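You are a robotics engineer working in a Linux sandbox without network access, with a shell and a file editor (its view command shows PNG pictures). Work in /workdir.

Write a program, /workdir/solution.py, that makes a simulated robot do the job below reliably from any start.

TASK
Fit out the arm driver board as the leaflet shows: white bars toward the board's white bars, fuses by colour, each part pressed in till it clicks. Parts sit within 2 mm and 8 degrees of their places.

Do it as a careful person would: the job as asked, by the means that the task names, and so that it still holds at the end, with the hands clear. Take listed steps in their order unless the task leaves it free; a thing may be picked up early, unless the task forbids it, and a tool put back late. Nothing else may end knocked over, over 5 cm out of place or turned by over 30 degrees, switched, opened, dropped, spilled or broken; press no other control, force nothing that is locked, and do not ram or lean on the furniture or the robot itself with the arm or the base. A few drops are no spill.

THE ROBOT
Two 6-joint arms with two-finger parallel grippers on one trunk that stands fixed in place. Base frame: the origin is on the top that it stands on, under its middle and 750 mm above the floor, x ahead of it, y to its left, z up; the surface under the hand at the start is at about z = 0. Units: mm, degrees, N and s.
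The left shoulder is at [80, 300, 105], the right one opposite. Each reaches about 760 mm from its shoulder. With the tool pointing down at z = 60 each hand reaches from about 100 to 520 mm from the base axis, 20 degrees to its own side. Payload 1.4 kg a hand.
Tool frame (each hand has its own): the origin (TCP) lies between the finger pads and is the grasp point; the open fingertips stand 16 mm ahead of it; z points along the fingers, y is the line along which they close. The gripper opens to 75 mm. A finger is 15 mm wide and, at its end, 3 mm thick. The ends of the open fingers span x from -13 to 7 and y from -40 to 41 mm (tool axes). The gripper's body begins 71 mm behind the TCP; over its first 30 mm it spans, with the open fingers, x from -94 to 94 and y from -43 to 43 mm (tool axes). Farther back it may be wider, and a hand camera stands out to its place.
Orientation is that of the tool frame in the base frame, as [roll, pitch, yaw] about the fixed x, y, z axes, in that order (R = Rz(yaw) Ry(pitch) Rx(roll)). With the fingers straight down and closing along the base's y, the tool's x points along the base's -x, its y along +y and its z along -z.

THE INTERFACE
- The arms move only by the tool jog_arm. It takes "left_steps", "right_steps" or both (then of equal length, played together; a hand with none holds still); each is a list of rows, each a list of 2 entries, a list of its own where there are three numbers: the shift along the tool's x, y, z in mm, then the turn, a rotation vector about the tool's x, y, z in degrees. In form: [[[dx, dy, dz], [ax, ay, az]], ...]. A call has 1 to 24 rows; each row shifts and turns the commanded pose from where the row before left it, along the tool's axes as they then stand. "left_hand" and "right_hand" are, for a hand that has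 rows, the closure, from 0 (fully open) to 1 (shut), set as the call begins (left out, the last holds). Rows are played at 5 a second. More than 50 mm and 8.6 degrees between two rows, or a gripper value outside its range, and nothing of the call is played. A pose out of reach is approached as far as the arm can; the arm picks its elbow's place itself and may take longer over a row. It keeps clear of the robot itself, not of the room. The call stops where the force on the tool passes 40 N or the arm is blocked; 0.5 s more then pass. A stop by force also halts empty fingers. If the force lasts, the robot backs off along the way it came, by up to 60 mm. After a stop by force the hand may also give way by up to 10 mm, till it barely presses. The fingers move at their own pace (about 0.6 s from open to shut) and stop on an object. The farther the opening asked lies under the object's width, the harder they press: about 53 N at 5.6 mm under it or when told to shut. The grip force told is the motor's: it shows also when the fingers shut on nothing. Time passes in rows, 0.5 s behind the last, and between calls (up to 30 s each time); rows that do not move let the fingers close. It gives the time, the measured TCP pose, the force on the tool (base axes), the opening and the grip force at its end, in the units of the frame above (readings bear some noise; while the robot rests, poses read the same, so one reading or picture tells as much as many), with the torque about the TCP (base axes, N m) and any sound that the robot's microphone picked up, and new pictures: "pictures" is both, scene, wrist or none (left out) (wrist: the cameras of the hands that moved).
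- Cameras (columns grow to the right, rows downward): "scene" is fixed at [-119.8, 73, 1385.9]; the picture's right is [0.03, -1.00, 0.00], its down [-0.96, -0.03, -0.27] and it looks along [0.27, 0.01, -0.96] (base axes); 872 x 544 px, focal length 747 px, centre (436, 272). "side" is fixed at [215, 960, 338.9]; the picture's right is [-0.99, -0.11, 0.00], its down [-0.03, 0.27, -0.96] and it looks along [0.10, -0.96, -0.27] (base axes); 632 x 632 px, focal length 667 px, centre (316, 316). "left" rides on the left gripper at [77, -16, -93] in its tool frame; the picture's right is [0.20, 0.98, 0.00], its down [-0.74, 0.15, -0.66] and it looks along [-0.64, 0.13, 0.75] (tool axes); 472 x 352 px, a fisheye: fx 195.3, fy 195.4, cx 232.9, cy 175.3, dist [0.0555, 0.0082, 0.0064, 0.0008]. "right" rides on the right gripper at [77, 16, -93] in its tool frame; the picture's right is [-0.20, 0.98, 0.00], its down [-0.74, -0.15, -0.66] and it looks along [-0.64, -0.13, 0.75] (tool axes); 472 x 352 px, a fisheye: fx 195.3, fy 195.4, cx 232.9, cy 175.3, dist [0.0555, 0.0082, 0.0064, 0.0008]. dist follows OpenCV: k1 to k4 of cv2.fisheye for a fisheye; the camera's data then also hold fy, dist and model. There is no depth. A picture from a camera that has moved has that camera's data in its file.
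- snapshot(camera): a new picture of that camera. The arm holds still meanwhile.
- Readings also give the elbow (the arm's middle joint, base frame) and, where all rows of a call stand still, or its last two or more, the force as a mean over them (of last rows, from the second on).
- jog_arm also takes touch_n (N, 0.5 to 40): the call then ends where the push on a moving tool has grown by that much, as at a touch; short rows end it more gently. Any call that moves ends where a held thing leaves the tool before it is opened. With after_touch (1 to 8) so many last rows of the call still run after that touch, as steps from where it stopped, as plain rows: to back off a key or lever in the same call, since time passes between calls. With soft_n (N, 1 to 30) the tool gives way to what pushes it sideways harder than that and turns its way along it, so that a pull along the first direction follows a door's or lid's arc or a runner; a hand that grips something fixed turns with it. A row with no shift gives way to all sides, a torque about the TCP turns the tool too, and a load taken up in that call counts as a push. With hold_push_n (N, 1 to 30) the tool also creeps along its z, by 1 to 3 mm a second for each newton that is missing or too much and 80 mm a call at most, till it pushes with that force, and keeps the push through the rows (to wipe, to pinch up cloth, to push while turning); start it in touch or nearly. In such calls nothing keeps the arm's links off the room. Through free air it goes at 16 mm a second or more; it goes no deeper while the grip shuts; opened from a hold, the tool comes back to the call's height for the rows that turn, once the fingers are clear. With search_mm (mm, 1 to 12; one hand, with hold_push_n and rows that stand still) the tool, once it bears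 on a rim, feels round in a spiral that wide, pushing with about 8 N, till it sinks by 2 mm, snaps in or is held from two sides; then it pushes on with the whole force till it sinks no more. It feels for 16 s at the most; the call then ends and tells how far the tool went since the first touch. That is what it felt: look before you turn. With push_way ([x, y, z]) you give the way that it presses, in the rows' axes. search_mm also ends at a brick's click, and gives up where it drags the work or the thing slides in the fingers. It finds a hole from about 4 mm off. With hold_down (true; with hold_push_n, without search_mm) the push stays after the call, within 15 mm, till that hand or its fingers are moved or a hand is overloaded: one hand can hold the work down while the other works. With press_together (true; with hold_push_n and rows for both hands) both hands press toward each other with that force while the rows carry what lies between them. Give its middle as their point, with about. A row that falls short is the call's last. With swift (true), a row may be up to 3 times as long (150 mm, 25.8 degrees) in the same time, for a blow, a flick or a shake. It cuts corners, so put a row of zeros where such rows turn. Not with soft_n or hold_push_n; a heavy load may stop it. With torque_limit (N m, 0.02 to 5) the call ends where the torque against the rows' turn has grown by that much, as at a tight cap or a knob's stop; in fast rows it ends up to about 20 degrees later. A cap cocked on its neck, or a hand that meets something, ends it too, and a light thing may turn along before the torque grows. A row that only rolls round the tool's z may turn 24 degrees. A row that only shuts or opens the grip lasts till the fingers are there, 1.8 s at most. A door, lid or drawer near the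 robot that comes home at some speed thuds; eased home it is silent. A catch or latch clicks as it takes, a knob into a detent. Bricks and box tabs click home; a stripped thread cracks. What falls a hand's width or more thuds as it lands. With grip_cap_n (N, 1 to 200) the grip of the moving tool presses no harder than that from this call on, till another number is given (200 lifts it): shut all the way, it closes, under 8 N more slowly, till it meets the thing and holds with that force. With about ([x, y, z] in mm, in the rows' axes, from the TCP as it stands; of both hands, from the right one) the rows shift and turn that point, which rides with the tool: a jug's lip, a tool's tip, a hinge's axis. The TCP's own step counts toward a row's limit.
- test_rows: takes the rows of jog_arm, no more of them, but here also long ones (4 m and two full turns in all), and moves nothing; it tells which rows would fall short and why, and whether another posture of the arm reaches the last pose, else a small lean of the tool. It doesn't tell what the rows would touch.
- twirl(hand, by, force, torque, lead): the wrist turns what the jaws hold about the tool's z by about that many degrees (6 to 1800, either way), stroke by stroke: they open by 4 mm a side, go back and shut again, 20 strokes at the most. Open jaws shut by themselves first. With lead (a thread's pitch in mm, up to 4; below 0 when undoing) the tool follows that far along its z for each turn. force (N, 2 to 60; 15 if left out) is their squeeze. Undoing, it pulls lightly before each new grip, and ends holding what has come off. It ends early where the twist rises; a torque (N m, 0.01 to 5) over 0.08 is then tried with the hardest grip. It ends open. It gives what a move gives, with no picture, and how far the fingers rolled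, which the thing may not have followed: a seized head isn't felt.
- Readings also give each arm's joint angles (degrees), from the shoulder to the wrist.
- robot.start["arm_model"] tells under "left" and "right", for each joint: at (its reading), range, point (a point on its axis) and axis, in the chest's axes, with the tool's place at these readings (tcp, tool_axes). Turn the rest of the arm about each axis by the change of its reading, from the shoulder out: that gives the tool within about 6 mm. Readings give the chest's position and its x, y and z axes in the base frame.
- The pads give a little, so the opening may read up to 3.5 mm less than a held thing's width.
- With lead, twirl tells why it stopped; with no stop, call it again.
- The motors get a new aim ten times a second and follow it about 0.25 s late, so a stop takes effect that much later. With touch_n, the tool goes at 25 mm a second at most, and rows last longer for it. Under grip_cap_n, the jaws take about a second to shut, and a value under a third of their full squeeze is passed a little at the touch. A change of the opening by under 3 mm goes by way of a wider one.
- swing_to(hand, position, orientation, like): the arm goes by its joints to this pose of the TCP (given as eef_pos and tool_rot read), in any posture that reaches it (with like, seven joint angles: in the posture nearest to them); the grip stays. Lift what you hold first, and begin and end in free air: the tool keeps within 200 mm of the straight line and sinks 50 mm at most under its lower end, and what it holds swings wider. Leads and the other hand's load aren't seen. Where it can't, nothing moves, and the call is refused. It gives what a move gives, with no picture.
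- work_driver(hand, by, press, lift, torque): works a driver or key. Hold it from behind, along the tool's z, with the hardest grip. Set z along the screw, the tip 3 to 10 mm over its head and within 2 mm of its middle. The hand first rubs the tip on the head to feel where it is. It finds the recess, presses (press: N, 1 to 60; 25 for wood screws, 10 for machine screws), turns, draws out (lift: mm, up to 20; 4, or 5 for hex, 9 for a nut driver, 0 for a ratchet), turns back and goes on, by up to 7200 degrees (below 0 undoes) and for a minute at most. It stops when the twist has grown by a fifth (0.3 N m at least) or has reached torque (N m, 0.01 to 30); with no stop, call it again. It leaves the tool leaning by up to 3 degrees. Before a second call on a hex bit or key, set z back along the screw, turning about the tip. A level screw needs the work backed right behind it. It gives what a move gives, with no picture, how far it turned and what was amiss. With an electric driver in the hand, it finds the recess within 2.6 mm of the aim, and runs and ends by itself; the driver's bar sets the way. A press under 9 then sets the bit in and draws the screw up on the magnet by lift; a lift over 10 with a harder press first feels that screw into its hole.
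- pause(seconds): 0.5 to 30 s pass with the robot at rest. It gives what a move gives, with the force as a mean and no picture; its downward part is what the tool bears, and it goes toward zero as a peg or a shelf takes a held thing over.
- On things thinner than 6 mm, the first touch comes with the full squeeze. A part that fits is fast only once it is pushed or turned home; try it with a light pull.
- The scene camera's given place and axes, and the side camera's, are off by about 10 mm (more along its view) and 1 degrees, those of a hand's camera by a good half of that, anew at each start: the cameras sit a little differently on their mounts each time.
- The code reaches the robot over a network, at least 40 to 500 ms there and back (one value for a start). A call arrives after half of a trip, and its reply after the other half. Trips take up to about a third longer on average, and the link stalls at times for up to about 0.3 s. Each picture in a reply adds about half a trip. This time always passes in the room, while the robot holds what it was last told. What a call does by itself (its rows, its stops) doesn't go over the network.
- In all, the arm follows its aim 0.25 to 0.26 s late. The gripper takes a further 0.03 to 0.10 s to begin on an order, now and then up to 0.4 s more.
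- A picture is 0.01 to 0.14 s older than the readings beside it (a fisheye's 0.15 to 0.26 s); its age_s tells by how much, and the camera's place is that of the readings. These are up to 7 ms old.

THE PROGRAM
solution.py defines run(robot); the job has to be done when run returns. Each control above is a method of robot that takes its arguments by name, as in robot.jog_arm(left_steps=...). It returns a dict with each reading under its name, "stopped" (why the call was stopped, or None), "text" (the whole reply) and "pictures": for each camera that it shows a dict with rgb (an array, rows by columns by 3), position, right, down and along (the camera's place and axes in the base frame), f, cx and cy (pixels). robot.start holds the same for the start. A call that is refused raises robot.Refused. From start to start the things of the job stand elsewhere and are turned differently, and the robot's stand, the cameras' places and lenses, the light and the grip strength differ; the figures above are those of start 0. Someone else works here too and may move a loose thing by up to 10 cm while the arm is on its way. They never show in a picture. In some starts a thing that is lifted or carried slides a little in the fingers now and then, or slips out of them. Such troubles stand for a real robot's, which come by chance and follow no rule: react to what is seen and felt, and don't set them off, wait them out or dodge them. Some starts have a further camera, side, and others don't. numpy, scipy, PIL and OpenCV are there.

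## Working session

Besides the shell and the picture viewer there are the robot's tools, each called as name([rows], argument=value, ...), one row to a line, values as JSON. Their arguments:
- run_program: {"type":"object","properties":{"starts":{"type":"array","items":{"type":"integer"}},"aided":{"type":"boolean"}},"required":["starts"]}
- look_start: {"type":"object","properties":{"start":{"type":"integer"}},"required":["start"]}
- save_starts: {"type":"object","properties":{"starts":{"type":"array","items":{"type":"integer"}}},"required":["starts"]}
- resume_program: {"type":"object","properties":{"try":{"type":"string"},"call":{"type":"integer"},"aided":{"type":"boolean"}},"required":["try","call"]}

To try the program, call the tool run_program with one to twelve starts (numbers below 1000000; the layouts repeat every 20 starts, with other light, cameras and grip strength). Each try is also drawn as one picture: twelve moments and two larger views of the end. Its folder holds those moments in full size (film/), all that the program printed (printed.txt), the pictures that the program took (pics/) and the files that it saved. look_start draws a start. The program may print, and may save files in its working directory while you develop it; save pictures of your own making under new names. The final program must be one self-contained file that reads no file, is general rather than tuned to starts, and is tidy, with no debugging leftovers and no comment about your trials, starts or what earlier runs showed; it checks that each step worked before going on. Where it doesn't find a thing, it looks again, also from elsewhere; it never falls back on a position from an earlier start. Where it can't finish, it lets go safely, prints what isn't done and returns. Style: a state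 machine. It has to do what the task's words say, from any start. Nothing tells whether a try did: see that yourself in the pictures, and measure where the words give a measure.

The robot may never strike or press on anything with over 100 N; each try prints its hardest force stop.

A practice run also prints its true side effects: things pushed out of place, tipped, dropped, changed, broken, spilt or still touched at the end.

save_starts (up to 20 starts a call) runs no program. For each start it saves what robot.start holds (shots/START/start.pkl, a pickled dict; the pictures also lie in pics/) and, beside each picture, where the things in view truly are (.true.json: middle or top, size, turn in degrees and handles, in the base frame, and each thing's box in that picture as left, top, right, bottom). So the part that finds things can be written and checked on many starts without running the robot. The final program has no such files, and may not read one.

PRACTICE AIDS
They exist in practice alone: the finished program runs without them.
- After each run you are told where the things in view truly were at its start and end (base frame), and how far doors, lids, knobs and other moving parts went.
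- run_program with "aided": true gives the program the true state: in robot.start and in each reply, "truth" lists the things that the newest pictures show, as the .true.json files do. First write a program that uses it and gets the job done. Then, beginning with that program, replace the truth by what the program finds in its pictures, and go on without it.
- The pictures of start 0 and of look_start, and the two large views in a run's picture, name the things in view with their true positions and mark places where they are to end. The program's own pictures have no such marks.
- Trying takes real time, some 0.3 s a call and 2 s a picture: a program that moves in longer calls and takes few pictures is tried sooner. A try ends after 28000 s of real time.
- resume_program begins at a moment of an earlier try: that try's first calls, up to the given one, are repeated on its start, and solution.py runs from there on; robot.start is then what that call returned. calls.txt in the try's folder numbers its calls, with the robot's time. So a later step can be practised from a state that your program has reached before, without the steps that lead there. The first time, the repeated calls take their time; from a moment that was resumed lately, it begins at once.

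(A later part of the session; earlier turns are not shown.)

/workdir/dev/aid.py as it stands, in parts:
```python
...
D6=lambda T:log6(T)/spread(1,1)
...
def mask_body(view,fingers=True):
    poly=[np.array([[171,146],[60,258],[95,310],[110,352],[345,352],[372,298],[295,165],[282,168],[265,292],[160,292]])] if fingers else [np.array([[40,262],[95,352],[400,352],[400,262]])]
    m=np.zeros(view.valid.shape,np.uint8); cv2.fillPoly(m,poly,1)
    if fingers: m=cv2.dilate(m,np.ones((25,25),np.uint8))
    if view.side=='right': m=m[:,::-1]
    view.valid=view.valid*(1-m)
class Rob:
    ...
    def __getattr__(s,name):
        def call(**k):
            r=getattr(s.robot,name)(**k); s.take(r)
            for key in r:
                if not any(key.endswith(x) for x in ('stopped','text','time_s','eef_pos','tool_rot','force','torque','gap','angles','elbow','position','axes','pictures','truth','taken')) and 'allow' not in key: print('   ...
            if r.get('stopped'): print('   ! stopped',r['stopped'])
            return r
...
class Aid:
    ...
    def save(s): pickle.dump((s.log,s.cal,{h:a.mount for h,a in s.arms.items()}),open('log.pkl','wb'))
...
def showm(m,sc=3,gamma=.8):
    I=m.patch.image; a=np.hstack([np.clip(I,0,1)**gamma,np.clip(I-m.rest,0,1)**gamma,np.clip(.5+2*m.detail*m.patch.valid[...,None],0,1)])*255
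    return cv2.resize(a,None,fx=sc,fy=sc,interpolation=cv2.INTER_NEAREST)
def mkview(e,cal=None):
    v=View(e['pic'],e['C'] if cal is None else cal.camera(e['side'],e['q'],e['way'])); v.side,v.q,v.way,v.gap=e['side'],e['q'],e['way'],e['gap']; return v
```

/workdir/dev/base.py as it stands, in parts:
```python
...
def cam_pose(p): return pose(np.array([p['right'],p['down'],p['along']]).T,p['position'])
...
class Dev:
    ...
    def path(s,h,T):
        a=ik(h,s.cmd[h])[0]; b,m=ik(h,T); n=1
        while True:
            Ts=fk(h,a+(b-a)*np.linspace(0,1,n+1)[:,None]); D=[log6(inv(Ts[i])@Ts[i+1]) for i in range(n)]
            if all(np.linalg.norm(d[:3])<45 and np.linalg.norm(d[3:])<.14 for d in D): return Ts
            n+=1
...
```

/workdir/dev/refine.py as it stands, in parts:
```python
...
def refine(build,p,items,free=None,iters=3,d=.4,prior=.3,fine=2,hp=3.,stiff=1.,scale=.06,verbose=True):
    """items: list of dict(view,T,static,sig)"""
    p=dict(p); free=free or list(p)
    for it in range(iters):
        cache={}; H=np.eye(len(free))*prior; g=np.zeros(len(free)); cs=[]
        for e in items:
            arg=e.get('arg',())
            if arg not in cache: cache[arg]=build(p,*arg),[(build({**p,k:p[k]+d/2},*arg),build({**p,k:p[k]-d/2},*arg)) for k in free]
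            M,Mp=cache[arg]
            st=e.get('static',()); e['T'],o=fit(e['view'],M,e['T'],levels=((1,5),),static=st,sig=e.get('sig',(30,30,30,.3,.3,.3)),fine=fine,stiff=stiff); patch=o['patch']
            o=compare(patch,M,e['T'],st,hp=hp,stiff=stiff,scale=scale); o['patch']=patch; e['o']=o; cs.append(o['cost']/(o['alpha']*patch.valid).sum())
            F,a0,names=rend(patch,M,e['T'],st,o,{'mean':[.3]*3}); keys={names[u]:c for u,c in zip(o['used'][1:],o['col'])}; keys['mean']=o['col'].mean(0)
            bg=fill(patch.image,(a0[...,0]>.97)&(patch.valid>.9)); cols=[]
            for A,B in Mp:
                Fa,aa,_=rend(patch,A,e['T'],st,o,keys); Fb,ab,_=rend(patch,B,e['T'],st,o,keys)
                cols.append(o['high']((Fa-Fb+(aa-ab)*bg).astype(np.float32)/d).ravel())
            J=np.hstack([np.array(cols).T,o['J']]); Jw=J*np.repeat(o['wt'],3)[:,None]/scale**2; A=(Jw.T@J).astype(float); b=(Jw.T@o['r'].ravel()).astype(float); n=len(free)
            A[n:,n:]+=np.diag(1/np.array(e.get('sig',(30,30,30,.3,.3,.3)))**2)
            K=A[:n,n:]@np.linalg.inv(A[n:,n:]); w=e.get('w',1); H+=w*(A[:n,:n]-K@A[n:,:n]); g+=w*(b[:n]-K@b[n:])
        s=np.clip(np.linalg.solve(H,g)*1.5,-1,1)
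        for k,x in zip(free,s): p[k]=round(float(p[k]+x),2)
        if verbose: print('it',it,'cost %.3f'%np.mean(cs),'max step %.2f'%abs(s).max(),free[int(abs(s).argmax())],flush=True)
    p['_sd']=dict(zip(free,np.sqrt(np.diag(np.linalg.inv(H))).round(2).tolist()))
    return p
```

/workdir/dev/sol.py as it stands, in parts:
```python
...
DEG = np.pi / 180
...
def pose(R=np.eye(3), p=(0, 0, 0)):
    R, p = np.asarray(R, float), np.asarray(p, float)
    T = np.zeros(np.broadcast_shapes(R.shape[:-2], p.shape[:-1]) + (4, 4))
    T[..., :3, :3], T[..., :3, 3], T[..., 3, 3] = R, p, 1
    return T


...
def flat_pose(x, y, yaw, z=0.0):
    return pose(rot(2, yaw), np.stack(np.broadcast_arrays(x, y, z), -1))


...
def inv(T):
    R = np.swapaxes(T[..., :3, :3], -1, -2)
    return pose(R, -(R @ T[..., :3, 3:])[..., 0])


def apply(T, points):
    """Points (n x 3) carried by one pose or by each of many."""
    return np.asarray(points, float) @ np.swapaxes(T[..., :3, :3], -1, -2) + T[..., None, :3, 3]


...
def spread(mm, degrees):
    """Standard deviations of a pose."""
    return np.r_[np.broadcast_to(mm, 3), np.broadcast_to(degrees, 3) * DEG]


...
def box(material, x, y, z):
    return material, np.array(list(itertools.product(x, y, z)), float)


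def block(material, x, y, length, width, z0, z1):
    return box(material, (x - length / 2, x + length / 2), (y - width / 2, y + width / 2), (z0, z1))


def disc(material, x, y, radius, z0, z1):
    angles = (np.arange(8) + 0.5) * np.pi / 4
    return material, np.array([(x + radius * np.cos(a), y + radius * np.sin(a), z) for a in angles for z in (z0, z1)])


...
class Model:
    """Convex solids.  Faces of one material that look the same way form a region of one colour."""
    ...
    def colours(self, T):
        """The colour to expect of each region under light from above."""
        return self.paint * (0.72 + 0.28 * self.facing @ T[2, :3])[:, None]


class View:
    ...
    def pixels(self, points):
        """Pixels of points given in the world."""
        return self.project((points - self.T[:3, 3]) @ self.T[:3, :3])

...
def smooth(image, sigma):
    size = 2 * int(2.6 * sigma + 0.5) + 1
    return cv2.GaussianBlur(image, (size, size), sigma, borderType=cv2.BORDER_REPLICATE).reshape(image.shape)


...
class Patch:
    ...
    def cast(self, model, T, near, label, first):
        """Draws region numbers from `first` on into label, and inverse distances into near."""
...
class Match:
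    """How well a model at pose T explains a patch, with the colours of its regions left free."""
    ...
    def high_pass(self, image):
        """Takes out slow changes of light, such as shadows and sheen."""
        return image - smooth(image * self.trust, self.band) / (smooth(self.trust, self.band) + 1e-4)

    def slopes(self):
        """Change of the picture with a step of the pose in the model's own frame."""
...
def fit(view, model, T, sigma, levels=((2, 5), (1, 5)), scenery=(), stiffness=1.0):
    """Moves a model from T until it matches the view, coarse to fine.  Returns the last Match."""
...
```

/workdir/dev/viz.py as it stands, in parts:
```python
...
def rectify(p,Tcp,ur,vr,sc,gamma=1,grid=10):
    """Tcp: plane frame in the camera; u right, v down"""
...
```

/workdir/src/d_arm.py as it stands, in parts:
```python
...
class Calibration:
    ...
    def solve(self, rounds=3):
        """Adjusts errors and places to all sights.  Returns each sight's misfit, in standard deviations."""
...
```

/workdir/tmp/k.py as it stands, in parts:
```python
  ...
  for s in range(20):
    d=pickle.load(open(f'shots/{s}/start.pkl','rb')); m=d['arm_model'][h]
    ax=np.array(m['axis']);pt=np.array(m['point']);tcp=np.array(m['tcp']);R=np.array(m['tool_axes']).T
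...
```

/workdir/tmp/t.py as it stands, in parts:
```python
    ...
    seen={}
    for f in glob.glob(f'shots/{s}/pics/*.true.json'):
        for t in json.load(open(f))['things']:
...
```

View /workdir/tmp/a.png

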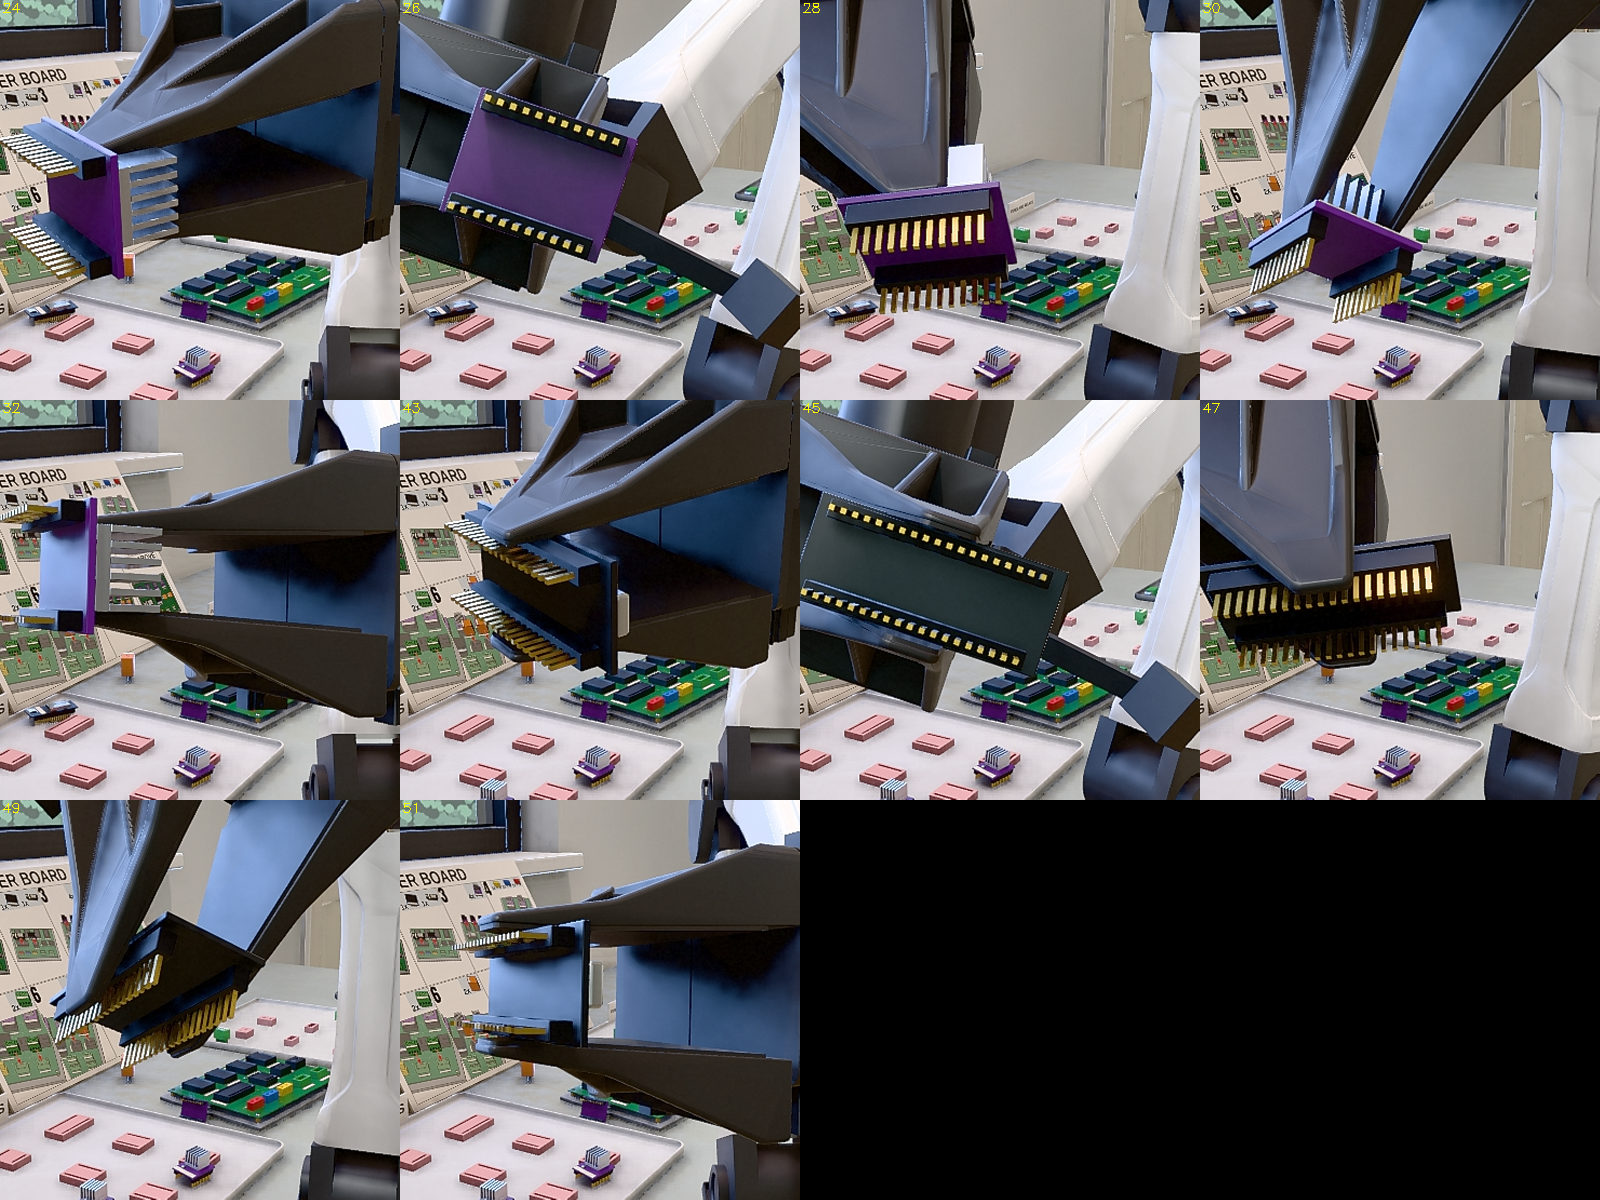

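View /workdir/tmp/b.png

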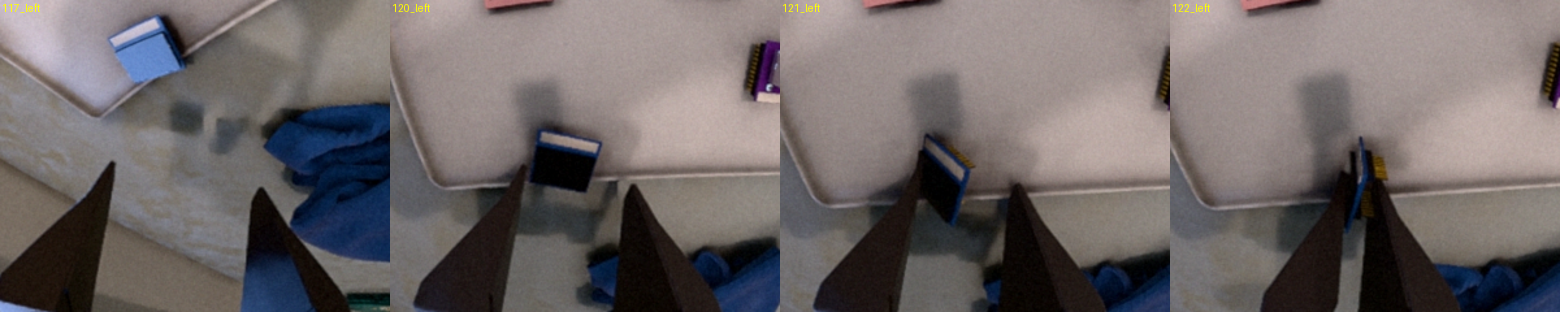

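```bash
cd /workdir; cat >> dev/aid.py <<'E'
def crop(e,p,r=40,sc=4,i=''):
    c=mkview(e).pixels(np.array([p],float))[0].astype(int)
    im=np.pad(e['pic']['rgb'],((200,200),(200,200),(0,0)))[c[1]+200-r:c[1]+200+r,c[0]+200-r:c[0]+200+r]; im=cv2.resize((255*(im/255.)**.75).astype(np.uint8),None,fx=sc,fy=sc,interpolation=cv2.INTER_CUBIC); cv2.putText(im,str(i),(2,12),0,.45,(255,255,0)); return im
E
python - <<'E'
import sys,pickle; sys.path.insert(0,'/workdir/dev')
from aid import *
from viz import save,rectify
L=pickle.load(open('runs/006_start2/log.pkl','rb'))[0]; ims=[]
for i,e in enumerate(L):
    if 'table' in e['tag']: ims.append(crop(e,apply(e['gauge'],[(311,299,18) if 'driver' in e['tag'] else (476,144,12)])[0],i=i))
save('b',ims,5); ims=[]
for e in L:
    if e['tag']=='tray':
        T=e['gauge']@flat_pose(360,225,-90*DEG,8)@pose(np.diag([1.,-1,-1])); ims.append(rectify(e['pic'],inv(e['C'])@T,(-170,170),(-180,170),1.5,.8,20))
save('a',ims,3)
E
grep -h -o '"name": "[a-z ]*tray"[^}]*' shots/2/pics/*scene.true.json; grep -h -o '"name": "[a-z ]*leaflet"[^}]*' shots/*/pics/*.true.json | cut -c1-200
```

```text
"name": "fuses and relays tray", "centre": [360.0, -325.0, 21.0], "size": [280.0, 300.0, 41.0], "yaw": -90.0, "tilt": 0, "foot_top_z": [0.0, 41.0], "box": [452, 347, 870, 529]
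"name": "modules tray", "centre": [360.0, 225.0, 21.0], "size": [280.0, 300.0, 41.0], "yaw": -90.0, "tilt": 0, "foot_top_z": [0.0, 41.0], "box": [449, 214, 646, 274]
"name": "driver board leaflet", "centre": [567.0, -236.0, 133.0], "size": [420.0, 193.0, 265.0], "yaw": -90.0, "tilt": 0, "foot_top_z": [0.0, 265.0], "box": [-9, 92, 69, 232]
"name": "driver board leaflet", "centre": [567.0, -236.0, 133.0], "size": [420.0, 193.0, 265.0], "yaw": -90.0, "tilt": 0, "foot_top_z": [0.0, 265.0], "box": [135, 117, 475, 380]
"name": "driver board leaflet", "centre": [567.0, -236.0, 133.0], "size": [420.0, 193.0, 265.0], "yaw": -90.0, "tilt": 0, "foot_top_z": [0.0, 265.0], "box": [376, 0, 623, 153]
"name": "driver board leaflet", "centre": [567.0, -236.0, 133.0], "size": [420.0, 193.0, 265.0], "yaw": -90.0, "tilt": 0, "foot_top_z": [0.0, 265.0], "box": [468, 195, 632, 417]
```

View /workdir/tmp/a.png

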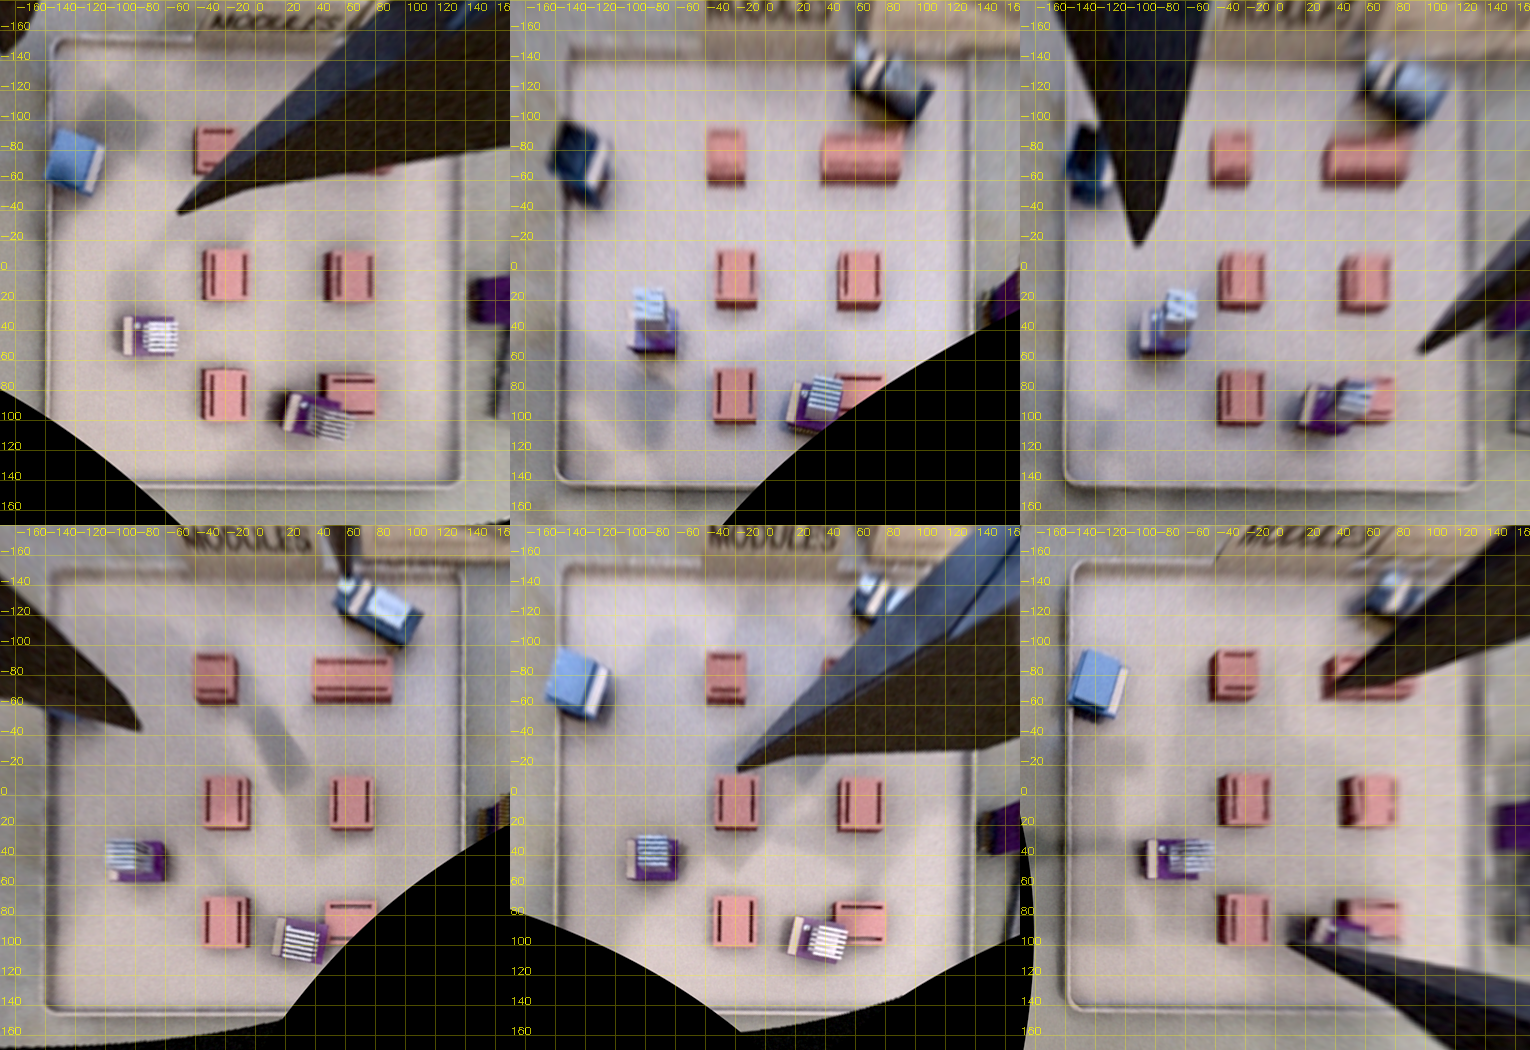

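View /workdir/tmp/b.png

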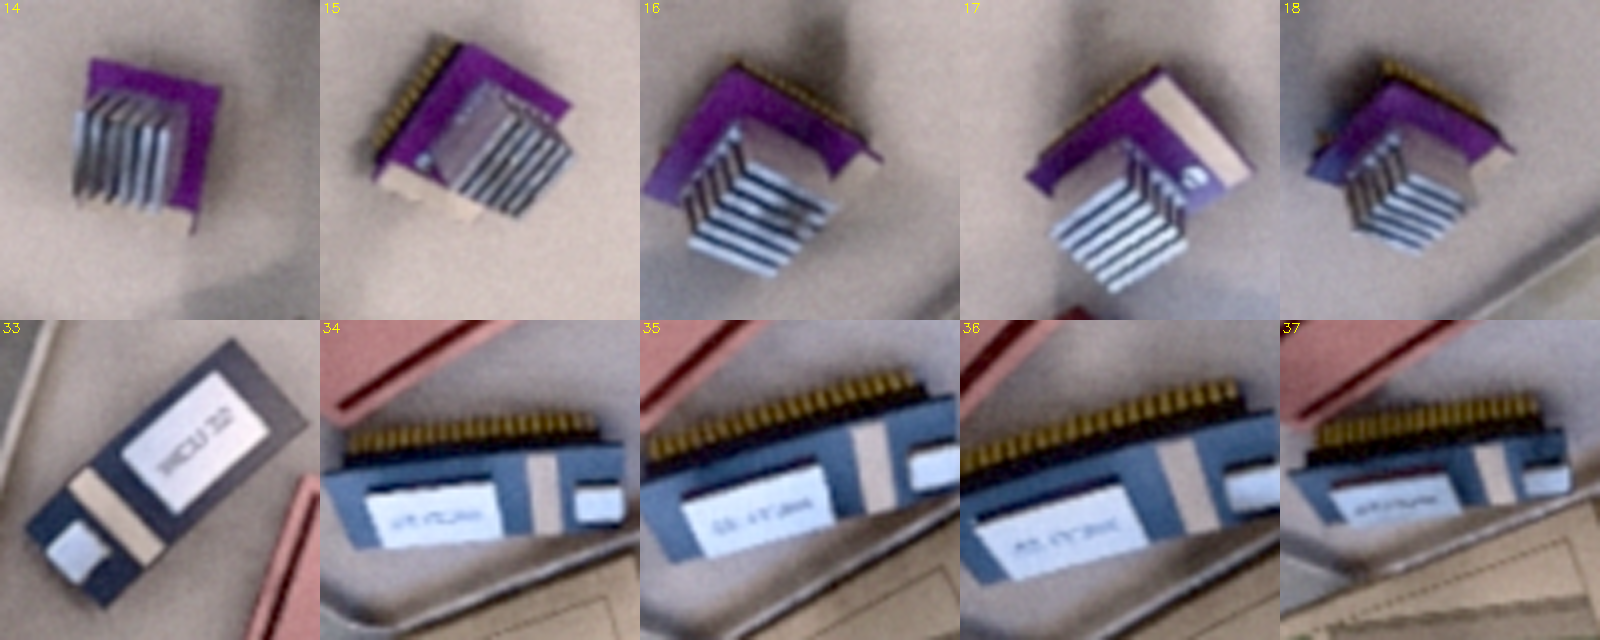

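```bash
cd /workdir; python - <<'E'
import sys,pickle,json,glob; sys.path.insert(0,'/workdir/dev')
from aid import *
from viz import save,rectify
from base import cam_pose
for nm,out in (('modules tray','a'),('relays tray','b')):
    ims=[]
    for s in range(20):
        p=pickle.load(open(f'shots/{s}/start.pkl','rb'))['pictures']['scene']; th=[t for f in glob.glob(f'shots/{s}/pics/*.true.json') for t in json.load(open(f))['things'] if nm in t['name']]
        c=th[0]['centre'] if th else (360,25 if out=='a' else -525) if s==7 else (360,75); yaw=th[0]['yaw'] if th else -90
        if s==3 and out=='b': c=(360,-325)
        T=flat_pose(c[0],c[1],yaw*DEG,8)@pose(np.diag([1.,-1,-1])); im=rectify(p,inv(cam_pose(p))@T,(-160,160),(-160,160),.95,.8,0); cv2.putText(im,str(s),(2,12),0,.45,(255,255,0)); ims.append(im)
    save(out,ims,5)
E
```

```text
(no output)
```

View /workdir/tmp/b.png

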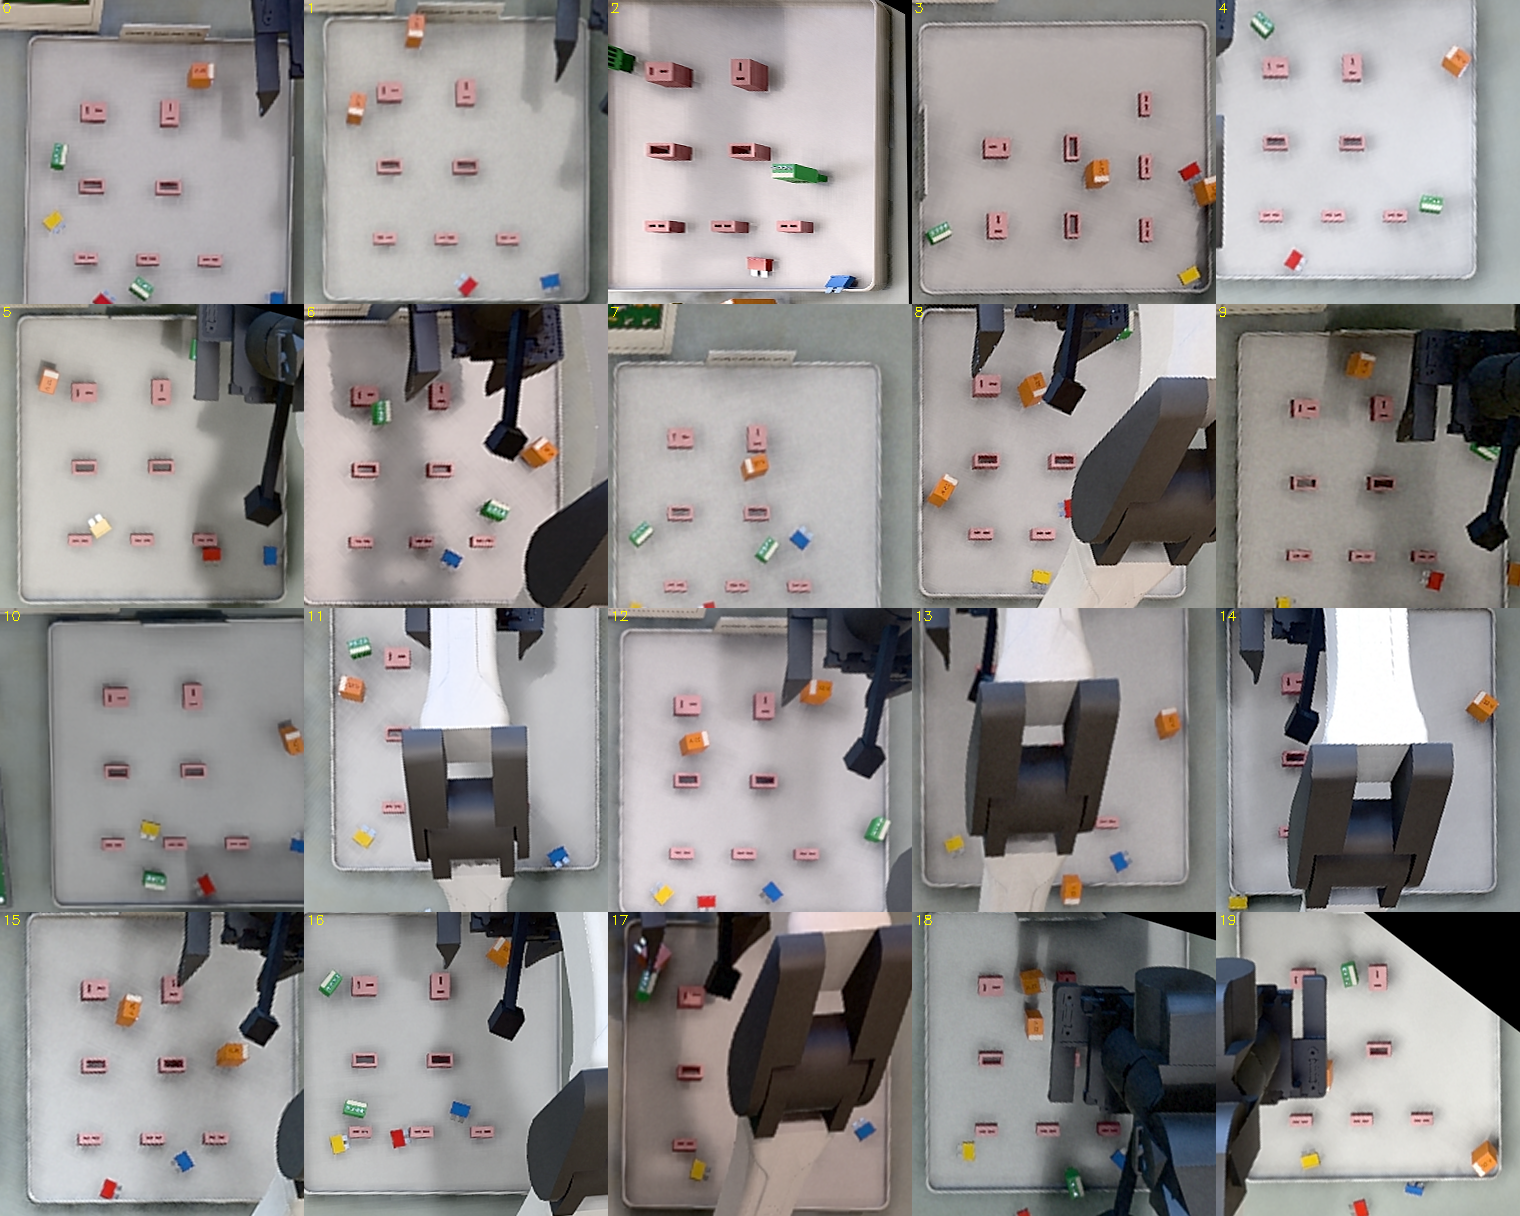

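```bash
cd /workdir; export OMP_NUM_THREADS=1 OPENBLAS_NUM_THREADS=1; cat > dev/ref.py <<'E'
from aid import *
from viz import save
class Pin(View):
    BLUR=.7
    def __init__(s,pic,T):
        s.image=pic['rgb'].astype(np.float32)/255; s.T=T; s.focal=np.array([pic['f']]*2); s.centre=np.array([pic['cx'],pic['cy']])
        s.angles=np.linspace(0,1.3,600); s.radii=np.tan(s.angles); h,w=s.image.shape[:2]; s.size=np.array([w,h]); s.valid=np.ones((h,w),np.float32)
def given(p): return pose(Rotation.from_matrix(np.array([p['right'],p['down'],p['along']]).T).as_matrix(),p['position'])
def rend(m,model):
    """render another version of the model with the colours of match m"""
    P=m.patch; n=len(P.colours); near,label=P.near.copy(),P.label.copy(); P.cast(model,m.T,near,label,n)
    tab=np.zeros((n+len(m.model.regions),3),np.float32); tab[:n]=P.colours; tab[n:]=m.model.colours(m.T); tab[m.used[1:]]=m.colours
    tab=np.vstack([tab[:n],[tab[n+m.model.regions.index(r)] if r in m.model.regions else [.3]*3 for r in model.regions]]).astype(np.float32); tab[0]=0
    I=np.concatenate([tab[label],(label==0)[...,None]],-1).astype(np.float32); I=smooth(cv2.resize(I,(P.width,P.height),interpolation=cv2.INTER_AREA),P.blur)
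    return I[...,:3]+I[...,3:]*m.ground
def refine(build,p,items,free=None,iters=3,d=.4,prior=.5,stiff=1.,verbose=True):
    p=dict(p); p.pop('_sd',0); free=free or list(p); n=len(free)
    for it in range(iters):
        H=np.eye(n)*prior; g=np.zeros(n); cs=[]; M=Model(build(p)); Mp=[(Model(build({**p,k:p[k]+d/2})),Model(build({**p,k:p[k]-d/2}))) for k in free]
        for e in items:
            sig=e.get('sig',spread(30,15)); m=fit(e['view'],M,e['T'],sig,((1,5),),e.get('scenery',()),stiff); e['T']=m.T
            m=Match(m.patch,M,m.T,stiff); e['m']=m; cs.append(m.cost/m.area)
            J=np.hstack([np.array([m.high_pass(((rend(m,A)-rend(m,B))/d).astype(np.float32)).ravel() for A,B in Mp]).T,m.slopes()])
            Jw=J*np.repeat(m.weight,3)[:,None]/m.noise**2; A=(Jw.T@J).astype(float); b=(Jw.T@m.detail.ravel()).astype(float); A[n:,n:]+=np.diag(sig**-2.)
            K=A[:n,n:]@np.linalg.inv(A[n:,n:]); w=e.get('w',1); H+=w*(A[:n,:n]-K@A[n:,:n]); g+=w*(b[:n]-K@b[n:])
        s=np.clip(np.linalg.solve(H,g)*1.5,-.8,.8)
        for k,x in zip(free,s): p[k]=round(float(p[k]+x),2)
        if verbose: print('it',it,'cost %.3f'%np.mean(cs),'max step %.2f'%abs(s).max(),free[int(abs(s).argmax())],flush=True)
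    p['_sd']=dict(zip(free,np.sqrt(np.diag(np.linalg.inv(H))).round(2).tolist()))
    return p
def pr(p): print({k:v for k,v in p.items() if k!='_sd'}, 'weak:',{k:v for k,v in p.get('_sd',{}).items() if v>.15})
G=lambda p:type('P',(),p)
def slab(m,x0,x1,y0,y1,z): return box(m,(x0,x1),(y0,y1),(z,z+.1))
def rows(g,along,n):
    S=[]
    for s in(-1,1):
        def b(m,u,lu,lv,z0,z1): return block(m,u,s*g.row,lu,lv,z0,z1) if along==0 else block(m,s*g.row,u,lv,lu,z0,z1)
        S.append(b('black:header',g.ru,g.hl,g.hw,g.pz,g.hz))
        S+=[b('brass',g.ru+(i-(n-1)/2)*g.pitch,g.pw,g.pw,0,g.pz) for i in range(n)]
    return S
DRV=dict(row=10.5,ru=0,hl=29,hw=3.4,pz=7.5,hz=12,pitch=2.54,pw=1.2,bx=26,by=33,bz=13.6,sx=16.4,sl=16,sy=3,sb=16.5,sz=28,fw=1.8,wx=24,w0=-16,w1=-11,tx=-6,ty=-8,tr=2,tz=15.5)
def drv(p):
    g=G(p); S=rows(g,1,11)+[block('purple',0,0,g.bx,g.by,g.hz,g.bz),block('alu',0,g.sy,g.sx,g.sl,g.bz,g.sb),slab('white',-g.wx/2,g.wx/2,g.w0,g.w1,g.bz),disc('steel',g.tx,g.ty,g.tr,g.bz,g.tz)]
    for i in range(5): S.append(block('alu:fin',(i-2)*(g.sx-g.fw)/4,g.sy,g.fw,g.sl,g.sb,g.sz))
    S.append(block('grey',0,g.sy,g.sx-2*g.fw,g.sl-.6,g.sb,g.sb+.4))
    return S
CPU=dict(row=9,ru=0,hl=49,hw=3.4,pz=7.5,hz=12,pitch=2.54,pw=1.2,b0=-27,b1=27,by=24,bz=13.6,c0=-3,c1=21,cy=16,cz=16,u0=-28,u1=-20,uy=9,uz=16.4,wy=22,w0=-16,w1=-11)
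def cpu(p):
    g=G(p); return rows(g,0,19)+[box('black',(g.b0,g.b1),(-g.by/2,g.by/2),(g.hz,g.bz)),box('steel',(g.c0,g.c1),(-g.cy/2,g.cy/2),(g.bz,g.cz)),box('steel:usb',(g.u0,g.u1),(-g.uy/2,g.uy/2),(g.bz,g.uz)),slab('white',g.w0,g.w1,-g.wy/2,g.wy/2,g.bz)]
DSP=dict(row=11,ru=0,hl=21,hw=3.4,pz=7.5,hz=12,pitch=2.54,pw=1.2,bx=34,by=33,bz=13.6,gx=32,g0=-9,g1=15,gz=15.6,wx=30,w0=-15.5,w1=-10.5)
def dsp(p):
    g=G(p); return rows(g,0,8)+[block('navy',0,0,g.bx,g.by,g.hz,g.bz),box('glass',(-g.gx/2,g.gx/2),(g.g0,g.g1),(g.bz,g.gz)),slab('white',-g.wx/2,g.wx/2,g.w0,g.w1,g.bz)]
def tray_base(g):
    S=[block('tray',0,0,g.lx-2*g.rw,g.ly-2*g.rw,0,4),box('white:card',(-g.cw/2,g.cw/2),(g.c0,g.c0+2),(g.cb,g.cz))]
    for s in(-1,1): S+=[block('tray:rim',s*(g.lx-g.rw)/2,0,g.rw,g.ly-12,0,g.rz),block('tray:rim',0,s*(g.ly-g.rw)/2,g.lx-12,g.rw,0,g.rz)]
    return S
def holder(x,y,lx,ly,z,slots,turn=False):
    S=[('pink',0,0,lx,ly,4,z)]+[('shade:pink',a,b,c,d,z,z+.1) for a,b,c,d in slots]
    return [block(m,x-b,y+a,d,c,z0,z1) if turn else block(m,x+a,y+b,c,d,z0,z1) for m,a,b,c,d,z0,z1 in S]
TM=dict(lx=280,ly=297,rw=3,rz=10,cw=90,c0=146,cb=4,cz=41,x0=-18.5,x1=66.5,y0=-88.5,y1=-9.5,y2=72.5,z=12,dx=26.7,dy=32,ox=-21,oy=72.5,cx=66,cy=72.5)
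def tm(p):
    g=G(p); S=tray_base(g)
    for x,y,t in((g.x0,g.y0,0),(g.x0,g.y1,0),(g.x1,g.y1,0),(g.x1,g.y0,1)): S+=holder(x,y,g.dx,g.dy,g.z,[(s*10.55,0,2.9,28.7) for s in(-1,1)],t)
    return S+holder(g.ox,g.oy,24.6,27.8,g.z,[(0,s*11.1,21.1,2.9) for s in(-1,1)])+holder(g.cx,g.cy,51.7,23.7,g.z,[(0,s*9.05,48.2,2.9) for s in(-1,1)])
TF=dict(lx=280,ly=297,rw=3,rz=10,cw=90,c0=146,cb=4,cz=41,x0=-72,x1=8.5,y0=-82,y1=-5,y2=72,z=14,rz2=14.5,fx=-12,fp=65)
def tf(p):
    g=G(p); S=tray_base(g)
    for x,t in((g.x0,0),(g.x1,1)): S+=holder(x,g.y2,23.6,16.8,g.rz2,[(-6.7,0,3.1,8),(5.4,0,8.9,3.1)],t)+holder(x,g.y1,23.9,11.8,g.z,[(0,0,20,8.5)])
    for i in(-1,0,1): S+=holder(g.fx+i*g.fp,g.y0,22.1,9.1,g.z,[(s*4.6,0,7.2,2.7) for s in(-1,1)])
    return S
E
cat > tmp/r1.py <<'E'
import sys; sys.path.insert(0,'/workdir/dev')
from ref import *
L=pickle.load(open('/workdir/runs/005_start2/log.pkl','rb'))[0]; items=[]
for e in L:
    if e['tag'] in('tray','driver module table','processor table'):
        v=mkview(e); mask_body(v); T=e['gauge']@flat_pose(360,225,-90*DEG); m=fit(v,Model(tm(TM)),T,spread(30,15),((4,8),(2,5),(1,4)),stiffness=3); print(D6(inv(T)@m.T),m.cost/m.area); items.append(dict(view=v,T=m.T,T0=T))
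p=refine(tm,TM,items[:12],free=[k for k in TM if k not in('y2','lx')],iters=5,stiff=3); pr(p); pickle.dump(p,open('/workdir/tmp/TM.pkl','wb'))
for e in items[:12]: print(D6(inv(e['T0'])@e['T']))
save('a',[showm(items[i]['m'],1.2) for i in(0,3,7)],1)
E
python tmp/r1.py
```

```text
[  5.79   5.04 -10.28   1.97   0.89  -1.43] 0.63019454
[-2.94  5.78 -3.62  0.84  0.1   0.65] 0.69036865
[-5.4   5.7  -9.95  2.27 -2.22 -0.22] 0.5385282
[ -0.03   6.87 -14.19   2.52  -1.01  -0.73] 0.5251117
[-0.11  8.19 -2.99 -1.25 -0.88 -0.86] 0.637927
[ -5.01   3.33 -21.59  -2.57  -2.26  -0.57] 0.6344679
[ 0.05 -0.18  4.76 -2.27 -4.04  0.3 ] 0.50802207
[ 0.62  1.39 -6.88  0.49  0.86 -0.9 ] 0.50655884
[ 1.35  3.03  4.72 -0.31 -6.95  0.85] 0.47518688
[ 3.06  8.09 -6.11  0.82 -1.65  0.21] 0.63326794
[-0.52  6.76 -3.05  0.57  0.05 -0.15] 0.5654718
[-0.82  2.68  0.09  1.4   3.15  0.12] 0.6430086
[-0.26  5.66 -3.09  0.28  0.11  0.53] 0.5497656
[-1.77  2.7   3.25 -1.56 -0.37 -0.87] 0.5610393
[-2.46  4.66 -1.3  -0.87 -1.38 -1.7 ] 0.63413197
[-0.57  3.48 -3.55 -0.14  1.74  0.26] 0.6668646
it 0 cost 0.570 max step 0.46 ox
it 1 cost 0.560 max step 0.54 ox
it 2 cost 0.554 max step 0.66 ox
it 3 cost 0.547 max step 0.59 ox
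it 4 cost 0.540 max step 0.64 ox
{'lx': 280, 'ly': 298.19, 'rw': 3.14, 'rz': 8.66, 'cw': 89.5, 'c0': 147.37, 'cb': 4.0, 'cz': 39.04, 'x0': -18.22, 'x1': 65.5, 'y0': -88.48, 'y1': -8.79, 'y2': 72.5, 'z': 12.08, 'dx': 28.54, 'dy': 33.37, 'ox': -23.89, 'oy': 74.12, 'cx': 64.96, 'cy': 73.54} weak: {'cb': 1.41}
[-1.8   6.18 -0.85 -0.76  0.84 -0.81]
[-1.49  5.62 -2.18 -0.06 -0.23 -0.51]
[-1.26  4.   -1.52  0.06  0.12 -0.47]
[  0.13   5.58 -10.98   1.05  -0.93  -0.84]
[-0.53  7.49 -1.24 -0.16 -0.7  -0.57]
[ -3.78   3.31 -17.03  -4.17  -2.07   0.23]
[-0.28 -0.08  4.06 -2.25 -3.41  0.23]
[ 0.59  3.26 -0.83 -0.9  -0.13 -0.56]
[ 0.11  8.1  -3.19  1.38 -1.91 -0.79]
[ 0.25  5.73 -2.1   0.41 -0.51 -0.25]
[-0.17  5.79 -2.13  0.61  0.2  -0.32]
[-0.48  0.22  0.04  1.88  0.16  0.97]
```

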